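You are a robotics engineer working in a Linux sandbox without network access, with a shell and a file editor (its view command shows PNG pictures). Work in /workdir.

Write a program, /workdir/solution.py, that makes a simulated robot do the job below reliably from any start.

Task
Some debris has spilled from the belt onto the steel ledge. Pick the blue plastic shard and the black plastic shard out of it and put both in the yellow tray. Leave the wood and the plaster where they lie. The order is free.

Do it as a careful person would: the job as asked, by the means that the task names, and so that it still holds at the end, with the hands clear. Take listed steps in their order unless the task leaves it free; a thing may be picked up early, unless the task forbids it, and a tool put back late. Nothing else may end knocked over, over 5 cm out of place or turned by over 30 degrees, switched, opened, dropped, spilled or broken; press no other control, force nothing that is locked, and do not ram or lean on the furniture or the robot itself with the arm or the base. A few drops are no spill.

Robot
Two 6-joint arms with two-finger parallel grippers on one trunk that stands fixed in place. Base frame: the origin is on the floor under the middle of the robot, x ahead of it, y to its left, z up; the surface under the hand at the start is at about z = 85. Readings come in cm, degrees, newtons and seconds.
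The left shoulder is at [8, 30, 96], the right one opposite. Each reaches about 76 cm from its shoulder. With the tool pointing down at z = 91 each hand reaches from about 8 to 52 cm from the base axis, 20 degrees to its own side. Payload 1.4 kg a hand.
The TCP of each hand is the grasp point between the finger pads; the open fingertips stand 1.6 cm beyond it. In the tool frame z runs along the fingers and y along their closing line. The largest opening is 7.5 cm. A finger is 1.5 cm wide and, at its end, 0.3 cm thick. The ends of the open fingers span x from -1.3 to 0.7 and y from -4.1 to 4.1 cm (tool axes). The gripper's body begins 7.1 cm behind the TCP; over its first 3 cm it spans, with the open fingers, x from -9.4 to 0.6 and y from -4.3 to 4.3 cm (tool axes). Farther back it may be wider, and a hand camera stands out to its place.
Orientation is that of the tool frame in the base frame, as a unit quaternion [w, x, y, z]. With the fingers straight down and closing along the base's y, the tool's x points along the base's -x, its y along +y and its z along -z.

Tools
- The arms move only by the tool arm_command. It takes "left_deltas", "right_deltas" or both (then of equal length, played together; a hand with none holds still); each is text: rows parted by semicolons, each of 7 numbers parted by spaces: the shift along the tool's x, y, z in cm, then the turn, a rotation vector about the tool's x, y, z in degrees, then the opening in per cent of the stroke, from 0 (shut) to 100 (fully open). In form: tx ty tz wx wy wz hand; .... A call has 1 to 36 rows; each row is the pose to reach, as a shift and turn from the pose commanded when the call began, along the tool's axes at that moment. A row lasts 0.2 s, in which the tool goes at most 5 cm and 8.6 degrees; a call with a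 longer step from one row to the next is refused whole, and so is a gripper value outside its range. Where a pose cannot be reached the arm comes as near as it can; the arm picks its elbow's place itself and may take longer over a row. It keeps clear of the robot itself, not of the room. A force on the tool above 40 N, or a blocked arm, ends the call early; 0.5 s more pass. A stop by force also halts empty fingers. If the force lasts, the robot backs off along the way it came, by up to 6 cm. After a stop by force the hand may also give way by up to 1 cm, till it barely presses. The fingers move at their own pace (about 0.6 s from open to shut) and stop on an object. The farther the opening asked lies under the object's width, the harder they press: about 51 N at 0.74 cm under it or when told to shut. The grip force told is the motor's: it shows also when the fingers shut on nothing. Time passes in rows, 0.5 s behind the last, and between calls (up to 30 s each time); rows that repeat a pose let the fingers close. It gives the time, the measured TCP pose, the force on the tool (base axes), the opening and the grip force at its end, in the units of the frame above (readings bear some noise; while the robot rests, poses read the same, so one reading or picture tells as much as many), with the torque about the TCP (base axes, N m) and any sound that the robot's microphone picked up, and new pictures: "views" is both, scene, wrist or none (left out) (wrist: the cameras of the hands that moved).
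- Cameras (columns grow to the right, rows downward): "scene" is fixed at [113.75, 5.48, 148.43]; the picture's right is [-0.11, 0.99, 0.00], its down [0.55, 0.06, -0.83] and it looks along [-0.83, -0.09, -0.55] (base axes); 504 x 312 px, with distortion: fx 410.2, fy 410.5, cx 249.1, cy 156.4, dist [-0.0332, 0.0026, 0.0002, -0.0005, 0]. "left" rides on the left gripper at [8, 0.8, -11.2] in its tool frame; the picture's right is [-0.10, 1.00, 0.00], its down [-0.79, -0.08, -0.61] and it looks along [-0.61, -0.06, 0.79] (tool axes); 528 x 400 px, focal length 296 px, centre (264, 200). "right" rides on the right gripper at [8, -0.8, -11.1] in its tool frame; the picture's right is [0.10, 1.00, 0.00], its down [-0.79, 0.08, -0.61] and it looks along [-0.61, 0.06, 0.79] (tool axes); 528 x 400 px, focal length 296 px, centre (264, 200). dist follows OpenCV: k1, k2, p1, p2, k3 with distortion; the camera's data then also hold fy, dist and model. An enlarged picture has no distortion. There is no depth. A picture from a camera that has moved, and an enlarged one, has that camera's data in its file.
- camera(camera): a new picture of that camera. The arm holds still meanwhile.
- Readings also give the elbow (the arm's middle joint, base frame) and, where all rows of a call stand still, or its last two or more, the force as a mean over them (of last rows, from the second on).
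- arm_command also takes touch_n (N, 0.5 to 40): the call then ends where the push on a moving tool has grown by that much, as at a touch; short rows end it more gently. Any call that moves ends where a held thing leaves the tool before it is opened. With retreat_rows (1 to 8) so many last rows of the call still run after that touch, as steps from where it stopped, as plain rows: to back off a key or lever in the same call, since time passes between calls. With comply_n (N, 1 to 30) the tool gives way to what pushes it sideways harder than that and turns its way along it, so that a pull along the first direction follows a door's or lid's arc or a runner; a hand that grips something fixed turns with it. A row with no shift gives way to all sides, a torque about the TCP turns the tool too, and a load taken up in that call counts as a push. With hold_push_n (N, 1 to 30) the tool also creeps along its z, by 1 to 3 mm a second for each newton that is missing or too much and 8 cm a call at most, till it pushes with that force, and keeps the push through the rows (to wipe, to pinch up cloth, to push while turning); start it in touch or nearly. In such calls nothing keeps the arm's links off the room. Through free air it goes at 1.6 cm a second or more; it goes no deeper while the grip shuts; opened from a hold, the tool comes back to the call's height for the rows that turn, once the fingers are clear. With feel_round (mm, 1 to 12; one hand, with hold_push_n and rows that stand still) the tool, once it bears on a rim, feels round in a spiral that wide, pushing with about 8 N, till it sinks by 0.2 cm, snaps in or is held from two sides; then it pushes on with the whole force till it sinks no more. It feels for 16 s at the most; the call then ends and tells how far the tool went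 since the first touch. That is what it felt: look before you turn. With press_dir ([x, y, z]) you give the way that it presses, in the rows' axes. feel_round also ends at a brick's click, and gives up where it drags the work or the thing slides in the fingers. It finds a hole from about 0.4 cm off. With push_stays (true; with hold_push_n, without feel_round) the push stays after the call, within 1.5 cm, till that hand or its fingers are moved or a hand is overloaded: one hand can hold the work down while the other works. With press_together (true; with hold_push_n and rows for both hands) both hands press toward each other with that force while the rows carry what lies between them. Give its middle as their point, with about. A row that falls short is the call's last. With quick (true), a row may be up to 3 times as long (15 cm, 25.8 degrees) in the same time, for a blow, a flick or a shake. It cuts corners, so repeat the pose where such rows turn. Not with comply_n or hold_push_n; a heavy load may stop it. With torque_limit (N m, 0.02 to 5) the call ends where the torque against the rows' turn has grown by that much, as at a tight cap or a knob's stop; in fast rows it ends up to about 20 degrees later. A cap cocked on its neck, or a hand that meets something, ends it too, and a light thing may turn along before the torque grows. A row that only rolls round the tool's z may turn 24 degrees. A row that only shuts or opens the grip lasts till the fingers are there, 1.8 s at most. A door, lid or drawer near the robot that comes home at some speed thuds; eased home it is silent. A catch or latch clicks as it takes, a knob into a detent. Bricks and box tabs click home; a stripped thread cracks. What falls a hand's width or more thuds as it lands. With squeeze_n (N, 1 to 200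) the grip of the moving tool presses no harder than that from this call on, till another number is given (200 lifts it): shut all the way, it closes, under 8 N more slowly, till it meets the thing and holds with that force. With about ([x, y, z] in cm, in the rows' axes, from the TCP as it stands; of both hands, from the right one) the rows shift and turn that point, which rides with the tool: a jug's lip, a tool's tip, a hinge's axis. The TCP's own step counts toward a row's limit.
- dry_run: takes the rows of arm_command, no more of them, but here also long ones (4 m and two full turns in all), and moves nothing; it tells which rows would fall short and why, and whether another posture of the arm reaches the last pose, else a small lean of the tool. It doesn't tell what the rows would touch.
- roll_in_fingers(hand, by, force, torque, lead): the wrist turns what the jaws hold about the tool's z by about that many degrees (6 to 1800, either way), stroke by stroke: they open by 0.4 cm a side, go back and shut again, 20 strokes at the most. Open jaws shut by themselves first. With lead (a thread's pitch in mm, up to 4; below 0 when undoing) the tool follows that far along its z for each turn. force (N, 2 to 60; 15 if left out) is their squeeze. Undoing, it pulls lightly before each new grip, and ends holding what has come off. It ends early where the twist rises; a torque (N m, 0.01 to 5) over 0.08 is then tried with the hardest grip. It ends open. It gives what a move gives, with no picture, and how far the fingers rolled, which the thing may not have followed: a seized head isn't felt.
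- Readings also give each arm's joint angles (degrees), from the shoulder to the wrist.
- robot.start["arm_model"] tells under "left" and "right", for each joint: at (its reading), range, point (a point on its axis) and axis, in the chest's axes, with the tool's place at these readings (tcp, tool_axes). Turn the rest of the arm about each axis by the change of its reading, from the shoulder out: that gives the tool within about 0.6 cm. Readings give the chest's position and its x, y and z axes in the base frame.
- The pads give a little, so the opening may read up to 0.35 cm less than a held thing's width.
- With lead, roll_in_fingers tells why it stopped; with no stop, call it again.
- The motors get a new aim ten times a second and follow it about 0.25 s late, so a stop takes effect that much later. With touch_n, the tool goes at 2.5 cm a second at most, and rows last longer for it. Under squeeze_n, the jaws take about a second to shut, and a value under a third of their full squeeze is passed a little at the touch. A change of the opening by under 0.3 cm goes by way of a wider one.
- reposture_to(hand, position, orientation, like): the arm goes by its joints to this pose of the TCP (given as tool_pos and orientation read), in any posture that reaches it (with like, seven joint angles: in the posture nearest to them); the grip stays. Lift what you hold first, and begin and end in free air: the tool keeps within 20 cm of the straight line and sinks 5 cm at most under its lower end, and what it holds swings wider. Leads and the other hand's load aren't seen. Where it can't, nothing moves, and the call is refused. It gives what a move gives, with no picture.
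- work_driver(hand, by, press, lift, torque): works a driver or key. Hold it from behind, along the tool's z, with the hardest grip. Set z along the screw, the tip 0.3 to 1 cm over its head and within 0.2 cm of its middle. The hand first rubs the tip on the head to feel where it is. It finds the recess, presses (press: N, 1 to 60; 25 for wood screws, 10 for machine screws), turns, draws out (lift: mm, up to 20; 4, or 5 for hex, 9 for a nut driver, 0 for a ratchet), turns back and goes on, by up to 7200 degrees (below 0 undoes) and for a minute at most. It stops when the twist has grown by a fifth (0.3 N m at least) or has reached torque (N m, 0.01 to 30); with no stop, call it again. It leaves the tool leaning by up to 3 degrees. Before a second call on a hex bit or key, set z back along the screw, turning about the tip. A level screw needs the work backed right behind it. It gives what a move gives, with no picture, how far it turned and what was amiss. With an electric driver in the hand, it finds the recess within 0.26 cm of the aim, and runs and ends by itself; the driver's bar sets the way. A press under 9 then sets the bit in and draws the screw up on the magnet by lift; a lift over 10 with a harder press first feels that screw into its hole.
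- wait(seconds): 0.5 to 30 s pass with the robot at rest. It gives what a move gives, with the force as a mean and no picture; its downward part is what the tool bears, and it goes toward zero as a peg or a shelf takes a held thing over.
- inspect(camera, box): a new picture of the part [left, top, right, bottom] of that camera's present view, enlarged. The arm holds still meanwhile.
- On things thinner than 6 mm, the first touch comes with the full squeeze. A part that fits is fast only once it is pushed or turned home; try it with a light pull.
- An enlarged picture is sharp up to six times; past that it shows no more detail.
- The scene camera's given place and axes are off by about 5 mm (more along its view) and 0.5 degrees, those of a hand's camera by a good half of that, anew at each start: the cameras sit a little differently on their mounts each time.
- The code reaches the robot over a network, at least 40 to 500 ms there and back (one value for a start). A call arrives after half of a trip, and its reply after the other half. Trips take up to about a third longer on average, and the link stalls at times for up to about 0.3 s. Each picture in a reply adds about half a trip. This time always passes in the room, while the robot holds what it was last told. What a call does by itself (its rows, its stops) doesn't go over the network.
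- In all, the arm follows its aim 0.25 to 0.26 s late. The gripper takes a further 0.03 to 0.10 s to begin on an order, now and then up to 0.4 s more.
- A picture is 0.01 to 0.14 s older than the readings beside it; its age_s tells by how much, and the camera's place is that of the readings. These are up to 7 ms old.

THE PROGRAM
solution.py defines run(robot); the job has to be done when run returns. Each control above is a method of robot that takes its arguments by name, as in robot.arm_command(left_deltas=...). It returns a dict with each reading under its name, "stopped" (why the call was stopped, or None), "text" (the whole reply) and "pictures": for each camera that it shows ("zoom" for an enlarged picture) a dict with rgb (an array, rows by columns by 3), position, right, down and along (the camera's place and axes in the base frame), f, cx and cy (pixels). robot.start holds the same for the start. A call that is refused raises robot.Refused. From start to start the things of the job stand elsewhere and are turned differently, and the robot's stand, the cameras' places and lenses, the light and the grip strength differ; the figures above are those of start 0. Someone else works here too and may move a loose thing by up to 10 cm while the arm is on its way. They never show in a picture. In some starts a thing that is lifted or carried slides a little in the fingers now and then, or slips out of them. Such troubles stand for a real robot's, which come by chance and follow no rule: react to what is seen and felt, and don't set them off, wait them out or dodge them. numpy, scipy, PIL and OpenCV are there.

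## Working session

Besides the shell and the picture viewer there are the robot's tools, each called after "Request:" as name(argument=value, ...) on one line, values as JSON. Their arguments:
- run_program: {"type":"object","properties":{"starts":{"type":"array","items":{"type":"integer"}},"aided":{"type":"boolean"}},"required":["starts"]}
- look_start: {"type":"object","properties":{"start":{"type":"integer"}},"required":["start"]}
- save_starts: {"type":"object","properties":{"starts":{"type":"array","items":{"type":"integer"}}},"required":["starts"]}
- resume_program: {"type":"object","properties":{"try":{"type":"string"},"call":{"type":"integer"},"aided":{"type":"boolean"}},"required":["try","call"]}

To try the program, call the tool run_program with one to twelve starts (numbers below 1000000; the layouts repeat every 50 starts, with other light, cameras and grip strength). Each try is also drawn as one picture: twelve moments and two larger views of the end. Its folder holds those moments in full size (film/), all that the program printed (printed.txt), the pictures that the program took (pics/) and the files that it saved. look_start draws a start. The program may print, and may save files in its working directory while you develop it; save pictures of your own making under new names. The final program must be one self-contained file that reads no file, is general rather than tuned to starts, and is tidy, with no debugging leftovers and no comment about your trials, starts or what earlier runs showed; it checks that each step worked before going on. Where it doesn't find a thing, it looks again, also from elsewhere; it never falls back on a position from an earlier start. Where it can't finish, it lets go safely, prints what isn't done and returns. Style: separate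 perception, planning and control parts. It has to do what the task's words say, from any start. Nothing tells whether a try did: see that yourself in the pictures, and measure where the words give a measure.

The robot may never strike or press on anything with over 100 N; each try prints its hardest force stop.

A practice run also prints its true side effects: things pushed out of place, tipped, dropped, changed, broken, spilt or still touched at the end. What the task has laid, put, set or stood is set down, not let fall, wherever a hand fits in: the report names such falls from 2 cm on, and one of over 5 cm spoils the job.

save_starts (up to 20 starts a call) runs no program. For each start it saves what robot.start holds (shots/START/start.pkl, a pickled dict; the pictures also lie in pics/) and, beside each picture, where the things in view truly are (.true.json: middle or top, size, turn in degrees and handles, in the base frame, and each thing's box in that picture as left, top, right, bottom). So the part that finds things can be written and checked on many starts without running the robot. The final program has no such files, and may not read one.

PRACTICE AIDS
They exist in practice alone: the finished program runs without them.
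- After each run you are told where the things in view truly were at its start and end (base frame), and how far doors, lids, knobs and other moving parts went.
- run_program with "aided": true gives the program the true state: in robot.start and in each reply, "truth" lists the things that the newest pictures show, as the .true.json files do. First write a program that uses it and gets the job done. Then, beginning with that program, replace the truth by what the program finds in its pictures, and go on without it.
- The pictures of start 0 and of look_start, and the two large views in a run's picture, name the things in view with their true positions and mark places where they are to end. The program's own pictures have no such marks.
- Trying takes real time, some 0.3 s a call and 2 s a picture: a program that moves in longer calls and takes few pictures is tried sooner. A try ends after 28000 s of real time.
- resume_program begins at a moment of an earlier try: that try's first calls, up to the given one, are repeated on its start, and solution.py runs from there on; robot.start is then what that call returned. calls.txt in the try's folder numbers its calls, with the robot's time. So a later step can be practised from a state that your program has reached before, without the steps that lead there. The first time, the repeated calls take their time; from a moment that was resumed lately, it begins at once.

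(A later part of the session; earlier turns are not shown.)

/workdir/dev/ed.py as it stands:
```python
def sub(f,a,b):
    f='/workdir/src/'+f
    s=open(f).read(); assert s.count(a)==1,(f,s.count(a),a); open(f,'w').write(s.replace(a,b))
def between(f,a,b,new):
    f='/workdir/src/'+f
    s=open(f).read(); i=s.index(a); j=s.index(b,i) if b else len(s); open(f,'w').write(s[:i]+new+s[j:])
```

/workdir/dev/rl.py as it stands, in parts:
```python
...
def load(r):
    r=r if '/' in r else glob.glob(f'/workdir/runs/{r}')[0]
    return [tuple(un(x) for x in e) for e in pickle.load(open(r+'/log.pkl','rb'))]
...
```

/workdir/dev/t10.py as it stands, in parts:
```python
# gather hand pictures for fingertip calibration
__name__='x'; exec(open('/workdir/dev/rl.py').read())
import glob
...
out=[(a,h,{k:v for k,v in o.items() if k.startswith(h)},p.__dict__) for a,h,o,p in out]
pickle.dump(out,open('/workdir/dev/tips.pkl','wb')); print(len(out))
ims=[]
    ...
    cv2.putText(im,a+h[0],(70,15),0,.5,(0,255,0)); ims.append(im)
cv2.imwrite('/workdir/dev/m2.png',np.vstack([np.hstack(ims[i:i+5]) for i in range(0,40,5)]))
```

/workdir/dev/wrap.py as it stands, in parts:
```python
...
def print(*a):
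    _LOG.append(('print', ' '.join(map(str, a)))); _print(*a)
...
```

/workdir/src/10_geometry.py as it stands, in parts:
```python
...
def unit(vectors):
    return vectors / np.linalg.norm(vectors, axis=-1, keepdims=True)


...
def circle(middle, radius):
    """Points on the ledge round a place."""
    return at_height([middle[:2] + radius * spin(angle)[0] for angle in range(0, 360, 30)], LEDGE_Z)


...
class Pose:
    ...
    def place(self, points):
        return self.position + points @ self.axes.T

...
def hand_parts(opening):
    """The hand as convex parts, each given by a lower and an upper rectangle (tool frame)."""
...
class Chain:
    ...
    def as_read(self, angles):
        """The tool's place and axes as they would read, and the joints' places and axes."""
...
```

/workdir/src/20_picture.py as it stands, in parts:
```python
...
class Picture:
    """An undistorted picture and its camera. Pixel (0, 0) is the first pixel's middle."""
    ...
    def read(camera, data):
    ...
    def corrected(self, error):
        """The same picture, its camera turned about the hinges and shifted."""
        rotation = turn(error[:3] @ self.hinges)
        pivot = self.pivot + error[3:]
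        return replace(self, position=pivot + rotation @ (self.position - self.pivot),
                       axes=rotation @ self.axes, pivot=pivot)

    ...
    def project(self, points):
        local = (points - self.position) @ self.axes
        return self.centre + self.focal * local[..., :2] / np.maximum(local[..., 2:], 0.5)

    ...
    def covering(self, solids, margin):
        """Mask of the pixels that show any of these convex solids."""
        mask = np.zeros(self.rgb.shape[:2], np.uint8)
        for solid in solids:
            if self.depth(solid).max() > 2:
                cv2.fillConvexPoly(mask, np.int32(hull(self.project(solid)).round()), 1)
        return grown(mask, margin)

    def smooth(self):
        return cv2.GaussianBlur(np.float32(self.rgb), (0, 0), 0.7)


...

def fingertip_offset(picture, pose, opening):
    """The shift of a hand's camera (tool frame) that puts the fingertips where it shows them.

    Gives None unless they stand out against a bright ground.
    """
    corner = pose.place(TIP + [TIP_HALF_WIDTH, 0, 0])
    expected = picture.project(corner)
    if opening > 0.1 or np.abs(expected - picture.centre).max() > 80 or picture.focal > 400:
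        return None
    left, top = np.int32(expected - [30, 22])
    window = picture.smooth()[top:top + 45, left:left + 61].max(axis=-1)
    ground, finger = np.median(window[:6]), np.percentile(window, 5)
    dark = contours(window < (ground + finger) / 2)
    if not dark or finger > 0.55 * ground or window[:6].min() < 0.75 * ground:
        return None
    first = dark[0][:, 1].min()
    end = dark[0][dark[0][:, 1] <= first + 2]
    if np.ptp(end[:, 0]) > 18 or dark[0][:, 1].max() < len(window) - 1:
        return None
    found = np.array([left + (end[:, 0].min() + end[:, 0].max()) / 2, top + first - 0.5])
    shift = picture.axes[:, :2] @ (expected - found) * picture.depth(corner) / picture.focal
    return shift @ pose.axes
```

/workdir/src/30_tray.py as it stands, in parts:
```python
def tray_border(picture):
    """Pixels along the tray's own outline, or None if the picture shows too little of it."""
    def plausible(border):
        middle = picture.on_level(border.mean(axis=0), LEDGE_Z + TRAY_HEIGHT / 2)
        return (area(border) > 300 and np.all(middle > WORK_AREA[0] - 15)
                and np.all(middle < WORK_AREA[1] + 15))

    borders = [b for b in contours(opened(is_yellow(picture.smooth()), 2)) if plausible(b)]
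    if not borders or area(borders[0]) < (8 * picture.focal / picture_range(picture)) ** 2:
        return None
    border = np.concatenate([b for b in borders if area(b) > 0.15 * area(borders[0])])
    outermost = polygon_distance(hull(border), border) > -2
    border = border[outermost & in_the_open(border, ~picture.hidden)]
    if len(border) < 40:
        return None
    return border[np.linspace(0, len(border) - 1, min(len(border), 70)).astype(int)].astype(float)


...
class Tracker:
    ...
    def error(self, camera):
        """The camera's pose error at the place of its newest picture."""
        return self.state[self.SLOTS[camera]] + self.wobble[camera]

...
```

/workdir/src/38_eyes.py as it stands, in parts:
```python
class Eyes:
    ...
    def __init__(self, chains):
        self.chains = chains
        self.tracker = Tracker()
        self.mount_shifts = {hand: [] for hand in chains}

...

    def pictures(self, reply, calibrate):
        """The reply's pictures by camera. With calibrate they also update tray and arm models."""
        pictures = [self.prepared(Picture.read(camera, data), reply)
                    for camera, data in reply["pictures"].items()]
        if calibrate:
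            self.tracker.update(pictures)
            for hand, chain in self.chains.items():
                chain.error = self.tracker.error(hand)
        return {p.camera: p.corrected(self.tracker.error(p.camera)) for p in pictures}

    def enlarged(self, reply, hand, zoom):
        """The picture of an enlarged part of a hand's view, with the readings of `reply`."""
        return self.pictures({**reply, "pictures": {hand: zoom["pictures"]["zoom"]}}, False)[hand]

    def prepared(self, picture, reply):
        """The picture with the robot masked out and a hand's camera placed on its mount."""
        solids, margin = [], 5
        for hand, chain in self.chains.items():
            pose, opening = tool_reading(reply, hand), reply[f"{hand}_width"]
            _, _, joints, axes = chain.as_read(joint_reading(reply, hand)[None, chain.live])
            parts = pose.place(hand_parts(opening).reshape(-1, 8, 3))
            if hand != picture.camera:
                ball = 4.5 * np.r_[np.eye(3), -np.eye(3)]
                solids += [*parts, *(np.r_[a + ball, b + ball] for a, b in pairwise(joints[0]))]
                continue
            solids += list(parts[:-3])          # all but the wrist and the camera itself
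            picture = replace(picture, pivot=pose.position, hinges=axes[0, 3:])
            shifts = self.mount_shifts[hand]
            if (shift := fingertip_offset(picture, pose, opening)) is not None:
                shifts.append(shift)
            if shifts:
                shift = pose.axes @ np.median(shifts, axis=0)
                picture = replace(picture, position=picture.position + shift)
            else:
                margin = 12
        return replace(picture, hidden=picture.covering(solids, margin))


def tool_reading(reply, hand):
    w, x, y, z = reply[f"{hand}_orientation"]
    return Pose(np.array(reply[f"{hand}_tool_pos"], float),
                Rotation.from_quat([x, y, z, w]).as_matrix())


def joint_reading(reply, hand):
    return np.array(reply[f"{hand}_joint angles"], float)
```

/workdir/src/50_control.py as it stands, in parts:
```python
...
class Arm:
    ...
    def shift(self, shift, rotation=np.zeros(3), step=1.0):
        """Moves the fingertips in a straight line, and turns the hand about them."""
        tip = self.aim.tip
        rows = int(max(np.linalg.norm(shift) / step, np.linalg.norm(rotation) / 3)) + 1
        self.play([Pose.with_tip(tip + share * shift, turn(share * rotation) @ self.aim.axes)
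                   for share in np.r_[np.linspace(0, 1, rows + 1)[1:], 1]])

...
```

```bash
cd /workdir && cp -r src dev/src_ctx2 && cat > /tmp/e1.py <<'EOF'
exec(open('/workdir/dev/ed.py').read())
# ---- mount calibration
between('30_tray.py','def fingertip_offset','def tray_border','''class Mount:
    """Finds how far a hand's camera sits off its given place, by the fingers in its pictures."""
    FINGER_EDGE = np.array([(0.05, 1.62), (0.3, 1.62), (0.55, 0.25), (0.79, -1.05), (1.6, -3.0)])
    SHIFTS = np.stack(np.meshgrid(*(np.linspace(-1.2, 1.2, count, dtype=np.float32)
                                    for count in (61, 61, 13))), axis=-1).reshape(-1, 61, 3)

    def __init__(self):
        self.scores = -0.4 * (self.SHIFTS ** 2).sum(axis=-1)
        self.pictures_wanted = 6
        self.shift = np.zeros(3)                # tool frame

    def update(self, picture, pose, opening):
        """Adds to each shift's score how well it lays the fingers' edges on those in the picture."""
        if not self.pictures_wanted:
            return
        self.pictures_wanted -= 1
        slope = np.stack(np.gradient(np.log(picture.smooth().max(axis=-1) + 10))[::-1], axis=-1)
        for side in (1, -1):
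            edge = pose.place(np.array([(TIP[0] + TIP_HALF_WIDTH, side * (opening / 2 + y), z)
                                        for y, z in self.FINGER_EDGE]))
            for a, b in pairwise(edge):
                right, down = unit(picture.project(b) - picture.project(a))
                outward = slope @ [side * down, -side * right]
                contrast = np.float32(np.sign(outward) * np.sqrt(np.abs(outward)))
                for point in np.linspace(a, b, 6)[1:-1]:
                    local = np.float32((point - picture.position) @ picture.axes) - self.SHIFTS
                    pixels = picture.centre + picture.focal * local[..., :2] / local[..., 2:]
                    self.scores += cv2.remap(contrast, np.float32(pixels), None, cv2.INTER_LINEAR)
        self.shift = picture.axes @ self.SHIFTS.reshape(-1, 3)[np.argmax(self.scores)] @ pose.axes


''')
sub('38_eyes.py',"self.mount_shifts = {hand: [] for hand in chains}","self.mounts = {hand: Mount() for hand in chains}")
between('38_eyes.py','    def pictures(self','def tool_reading','''    def pictures(self, reply, calibrate):
        """The reply's pictures by camera. With calibrate they also update tray and arm models."""
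        pictures = [Picture.read(camera, data) for camera, data in reply["pictures"].items()]
        for picture in pictures:
            if (hand := picture.camera) in self.mounts:
                self.mounts[hand].update(picture, tool_reading(reply, hand), reply[f"{hand}_width"])
        pictures = [self.prepared(picture, reply) for picture in pictures]
        if calibrate:
            self.tracker.update(pictures)
            for hand, chain in self.chains.items():
                chain.error = self.tracker.error(hand)
        return {p.camera: p.corrected(self.tracker.error(p.camera)) for p in pictures}

    def enlarged(self, reply, hand, zoom):
        """The picture of an enlarged part of a hand's view, with the readings of `reply`."""
        picture = self.prepared(Picture.read(hand, zoom["pictures"]["zoom"]), reply)
        return picture.corrected(self.tracker.error(hand))

    def prepared(self, picture, reply):
        """The picture with the robot masked out and a hand's camera placed on its mount."""
        solids = []
        for hand, chain in self.chains.items():
            pose, opening = tool_reading(reply, hand), reply[f"{hand}_width"]
            _, _, joints, axes = chain.as_read(joint_reading(reply, hand)[None, chain.live])
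            parts = pose.place(hand_parts(opening).reshape(-1, 8, 3))
            if hand == picture.camera:
                solids += list(parts[:-3])      # all but the wrist and the camera itself
                picture = replace(picture, pivot=pose.position, hinges=axes[0, 3:],
                                  position=picture.position + pose.axes @ self.mounts[hand].shift)
            else:
                ball = 4.5 * np.r_[np.eye(3), -np.eye(3)]
                solids += [*parts, *(np.r_[a + ball, b + ball] for a, b in pairwise(joints[0]))]
        return replace(picture, hidden=picture.covering(solids, 5))


''')
EOF
python3 /tmp/e1.py && cat > dev/t11.py <<'EOF'
__name__='x'; exec(open('/workdir/dev/rl.py').read())
D=[(a,h,o,Picture(**p)) for a,h,o,p in pickle.load(open('/workdir/dev/tips.pkl','rb'))]
G={}; ims=[]
for a,h,o,p in D: G.setdefault((a.split(':')[0],h),[]).append((o,p))
for k,v in G.items():
    m=Mount(); out=[]; t=time.time(); m.pictures_wanted=12
    for o,p in v[:12]:
        w=o[k[1]+'_width']; w=w if w>.1 else -0.22; pose=tool_reading(o,k[1])
        m.update(p,pose,w); out.append(tuple((pose.axes@m.shift@p.axes).round(2)))
    if len(v)>1: print(k,out[:2],out[3],out[5],out[-1],round((time.time()-t)/len(out),2))
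    else:
        p=replace(p,position=p.position+pose.axes@m.shift); im=p.rgb[110:230,160:370,::-1].copy()
        for s in(1,-1):
            q=p.project(pose.place(TIP+[TIP_HALF_WIDTH,s*(w/2+.15),0]))-[160,110]; cv2.circle(im,np.int32(q.round()),1,(0,0,255))
        cv2.putText(im,k[0]+k[1][0],(70,15),0,.5,(0,255,0)); ims.append(im)
cv2.imwrite('/workdir/dev/m2.png',np.vstack([np.hstack(ims[i:i+5]) for i in range(0,40,5)]))
EOF
python3 dev/t11.py
```

```text
('s0', 'left') 1 [ 0.32  0.   -0.  ] 3.42 0.47 
('s0', 'right') 1 [-0.48  0.04 -0.  ] 3.79 0.41 
('s1', 'left') 1 [ 0.04 -0.2  -0.  ] 3.61 0.4 
('s1', 'right') 1 [-0.12 -0.08 -0.  ] 3.8 0.42 
('s2', 'left') 1 [-0.12 -0.04 -0.6 ] 3.78 0.42 
('s2', 'right') 1 [-0.28  0.    0.4 ] 3.74 0.4 
('s3', 'left') 1 [-0.08 -0.2  -0.  ] 3.55 0.38 
('s3', 'right') 1 [-0.04 -0.36 -0.  ] 3.24 0.41 
('s4', 'left') 1 [ 0.2   0.24 -0.4 ] 3.59 0.41 
('s4', 'right') 1 [-0.24 -0.04 -0.4 ] 3.77 0.41 
('s5', 'left') 1 [ 0.32 -0.16 -0.2 ] 3.39 0.4 
('s5', 'right') 1 [-0.08 -0.24 -0.  ] 3.75 0.41 
('s6', 'left') 1 [ 0.08 -0.12 -0.4 ] 3.65 0.4 
('s6', 'right') 1 [0.08 0.   0.4 ] 3.79 0.43 
('s7', 'left') 1 [-0.16  0.16 -0.  ] 3.79 0.44 
('s7', 'right') 1 [ 0.2  -0.04  0.2 ] 3.72 0.4 
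('s8', 'left') 1 [-0.28 -0.68 -0.2 ] 3.45 0.4 
('s8', 'right') 1 [ 0.04 -0.08 -0.4 ] 3.77 0.4 
('s9', 'left') 1 [-0.4  -0.36 -0.4 ] 3.78 0.42 
('s9', 'right') 1 [-0.04 -0.08 -0.4 ] 3.34 0.41 
('s10', 'left') 1 [-0.2  -0.12 -0.  ] 3.5 0.42 
('s10', 'right') 1 [-0.04 -0.16 -0.2 ] 3.62 0.42 
('s11', 'left') 1 [ 0.04  0.04 -0.4 ] 3.51 0.41 
('s11', 'right') 1 [-0.04 -0.04  0.2 ] 3.54 0.39 
('s12', 'left') 1 [0.   0.12 0.8 ] 3.7 0.4 
('s12', 'right') 1 [-0.28 -0.16 -0.2 ] 3.72 0.42 
('s13', 'left') 1 [ 0.12 -0.44  0.2 ] 3.64 0.42 
('s13', 'right') 1 [-0.2   0.28 -0.4 ] 3.78 0.43 
('s14', 'left') 1 [-0.2   0.04 -0.6 ] 2.62 0.41 
('s14', 'right') 1 [-0.04 -0.04  0.2 ] 3.75 0.42 
('s15', 'left') 1 [ 0.12  0.   -0.  ] 2.55 0.41 
('s15', 'right') 1 [ 0.   -0.12 -0.2 ] 3.66 0.4 
('s16', 'left') 1 [ 0.04 -0.44 -0.  ] 3.64 0.42 
('s16', 'right') 1 [ 0.08  0.   -0.2 ] 3.76 0.44 
('s17', 'left') 1 [ 0.16  0.12 -0.  ] 3.64 0.51 
('s17', 'right') 1 [-0.28 -0.16 -0.4 ] 3.8 0.41 
('s18', 'left') 1 [ 0.12 -0.2  -0.2 ] 3.6 0.43 
('s18', 'right') 1 [ 0.   -0.32  0.2 ] 3.79 0.42 
('s19', 'left') 1 [ 0.2  0.  -0. ] 3.69 0.42 
('s19', 'right') 1 [ 0.2  -0.08  0.2 ] 3.8 0.41 
('007_start2', 'left') 40 [-0.12 -0.32 -0.2 ] 2.8 0.41 [(-0.12, -0.04, -0.6), (-0.12, -0.36, 0.2), (-0.08, -0.36, -0.0), (-0.12, -0.36, -0.0)]
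('007_start2', 'right') 15 [-0.32 -0.04  0.4 ] 2.36 0.41 [(-0.28, 0.0, 0.4), (-0.24, -0.04, 0.4), (-0.28, -0.28, 1.0), (-0.28, -0.28, 1.0)]
('008_start4', 'left') 19 [ 0.24  0.08 -0.4 ] 2.45 0.41 [(0.2, 0.24, -0.4), (0.16, 0.08, -0.0), (0.16, -0.16, 0.6), (0.16, -0.16, 0.4)]
('008_start4', 'right') 10 [-0.24 -0.08 -0.2 ] 2.63 0.42 [(-0.24, -0.04, -0.4), (-0.2, -0.04, -0.4), (-0.24, -0.28, 0.2), (-0.24, -0.32, 0.4)]
('008_start8', 'left') 28 [-0.24 -0.76 -0.  ] 2.81 0.4 [(-0.28, -0.68, -0.2), (-0.24, -0.76, -0.0), (-0.28, -0.96, 0.4), (-0.28, -0.96, 0.4)]
('008_start8', 'right') 10 [ 0.   -0.16 -0.2 ] 2.68 0.4 [(0.04, -0.08, -0.4), (0.0, -0.16, -0.2), (0.0, -0.4, 0.4), (0.08, -0.16, -0.2)]
('008_start10', 'left') 41 [-0.12 -0.2  -0.  ] 2.9 0.41 [(-0.2, -0.12, -0.0), (-0.24, -0.2, 0.2), (-0.16, -0.48, 0.8), (-0.16, -0.48, 0.8)]
('008_start10', 'right') 10 [-0.04 -0.56  0.8 ] 2.64 0.4 [(-0.04, -0.16, -0.2), (-0.08, -0.24, -0.0), (-0.04, -0.56, 0.8), (-0.04, -0.56, 0.8)]
[(1.5, 0.21), (1.4, 0.22), (1.2, 0.26), (1, 0.3), (0.6, 0.37), (0, 0.48), (-0.4, 0.55), (-1, 0.67), (-1.4, 0.81), (-2, 1.06), (-2.4, 1.23), (-3, 0.1)] end 1.73
[(1.5, 0.32), (1.4, 0.34), (1.2, 0.37), (1, 0.41), (0.6, 0.48), (0, 0.59), (-0.4, 0.66), (-1, 0.78), (-1.4, 0.92), (-2, 1.18), (-2.4, 1.35), (-3, 1.6)] end 1.5899999999999999Traceback (most recent call last):
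  File "/tmp/e1.py", line 3, in <module>
    between('30_tray.py','def fingertip_offset','def tray_border','''class Mount:
    ~~~~~~~^^^^^^^^^^^^^^^^^^^^^^^^^^^^^^^^^^^^^^^^^^^^^^^^^^^^^^^^^^^^^^^^^^^^^^
        """Finds how far a hand's camera sits off its given place, by the fingers in its pictures."""
        ^^^^^^^^^^^^^^^^^^^^^^^^^^^^^^^^^^^^^^^^^^^^^^^^^^^^^^^^^^^^^^^^^^^^^^^^^^^^^^^^^^^^^^^^^^^^^
    ...<28 lines>...
    
    
    ''')
    ^^^^
  File "<string>", line 6, in between
ValueError: substring not found
```

View /workdir/dev/m2.png

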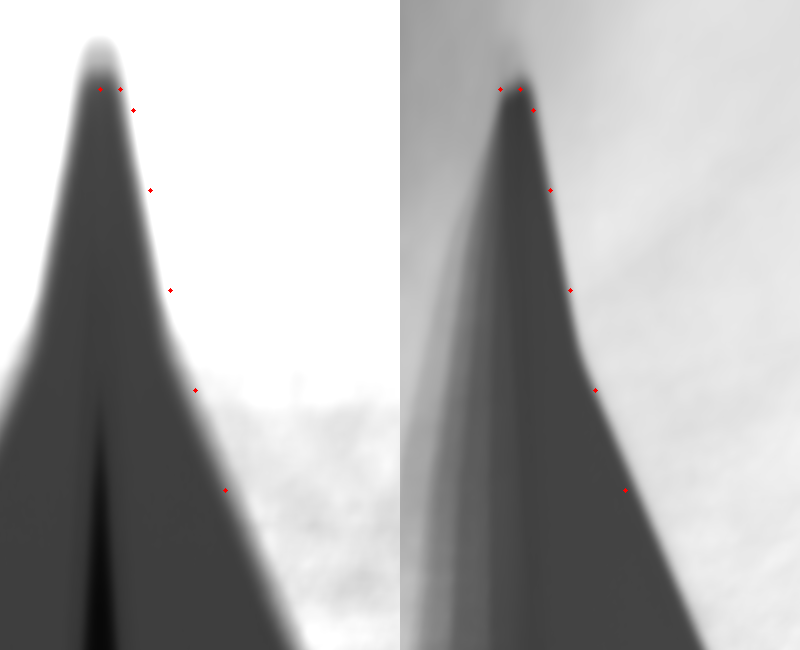

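```bash
cd /workdir && python3 - <<'EOF'
s=open('/tmp/e1.py').read().replace("between('30_tray.py','def fingertip_offset','def tray_border',","between('20_picture.py','def fingertip_offset',None,")
exec(s)
EOF
cat > dev/t11.py <<'EOF'
__name__='x'; exec(open('/workdir/dev/rl.py').read())
D=[(a,h,o,Picture(**p)) for a,h,o,p in pickle.load(open('/workdir/dev/tips.pkl','rb'))]
G={}; ims=[]
for a,h,o,p in D: G.setdefault((a.split(':')[0],h),[]).append((o,p))
for k,v in G.items():
    m=Mount(); out=[]; t=time.time(); m.pictures_wanted=12
    for o,p in v[:12]:
        w=o[k[1]+'_width']; w=w if w>.1 else -0.22; pose=tool_reading(o,k[1])
        m.update(p,pose,w); out.append(tuple((pose.axes@m.shift@p.axes).round(2)))
    if len(v)>1: print(k,out[:2],out[3],out[5],out[-1],round((time.time()-t)/len(out),2))
    else:
        p=replace(p,position=p.position+pose.axes@m.shift); im=p.rgb[110:230,160:370,::-1].copy()
        for s in(1,-1):
            q=p.project(pose.place(TIP+[TIP_HALF_WIDTH,s*(w/2+.15),0]))-[160,110]; cv2.circle(im,np.int32(q.round()),1,(0,0,255))
        cv2.putText(im,k[0]+k[1][0],(70,15),0,.5,(0,255,0)); ims.append(im)
cv2.imwrite('/workdir/dev/m2.png',np.vstack([np.hstack(ims[i:i+5]) for i in range(0,40,5)]))
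EOF
python3 dev/t11.py
```

```text
('007_start2', 'left') [(-0.12, -0.0, -0.8), (-0.12, -0.08, -0.6)] (-0.12, -0.08, -0.6) (-0.12, -0.08, -0.6) (-0.12, -0.08, -0.6) 0.18
('007_start2', 'right') [(-0.28, -0.0, 0.4), (-0.28, -0.08, 0.6)] (-0.28, -0.08, 0.6) (-0.28, -0.08, 0.6) (-0.28, -0.04, 0.4) 0.16
('008_start4', 'left') [(0.16, 0.16, -0.2), (0.16, 0.16, -0.2)] (0.16, 0.08, 0.0) (0.16, 0.08, 0.0) (0.16, 0.12, 0.0) 0.17
('008_start4', 'right') [(-0.24, -0.04, -0.4), (-0.24, -0.04, -0.4)] (-0.24, -0.04, -0.4) (-0.24, -0.04, -0.4) (-0.24, -0.04, -0.4) 0.17
('008_start8', 'left') [(-0.28, -0.68, -0.2), (-0.28, -0.72, -0.0)] (-0.28, -0.76, -0.0) (-0.28, -0.76, -0.0) (-0.28, -0.76, -0.0) 0.17
('008_start8', 'right') [(0.04, -0.16, -0.2), (0.04, -0.12, -0.4)] (0.04, -0.12, -0.4) (0.04, -0.12, -0.4) (0.04, -0.08, -0.4) 0.17
('008_start10', 'left') [(-0.2, -0.12, -0.0), (-0.2, -0.16, 0.2)] (-0.16, -0.2, 0.2) (-0.16, -0.2, 0.2) (-0.16, -0.16, -0.2) 0.17
('008_start10', 'right') [(-0.04, -0.24, -0.0), (-0.04, -0.24, -0.0)] (-0.04, -0.28, -0.0) (-0.04, -0.24, -0.0) (-0.04, -0.28, -0.0) 0.17
```

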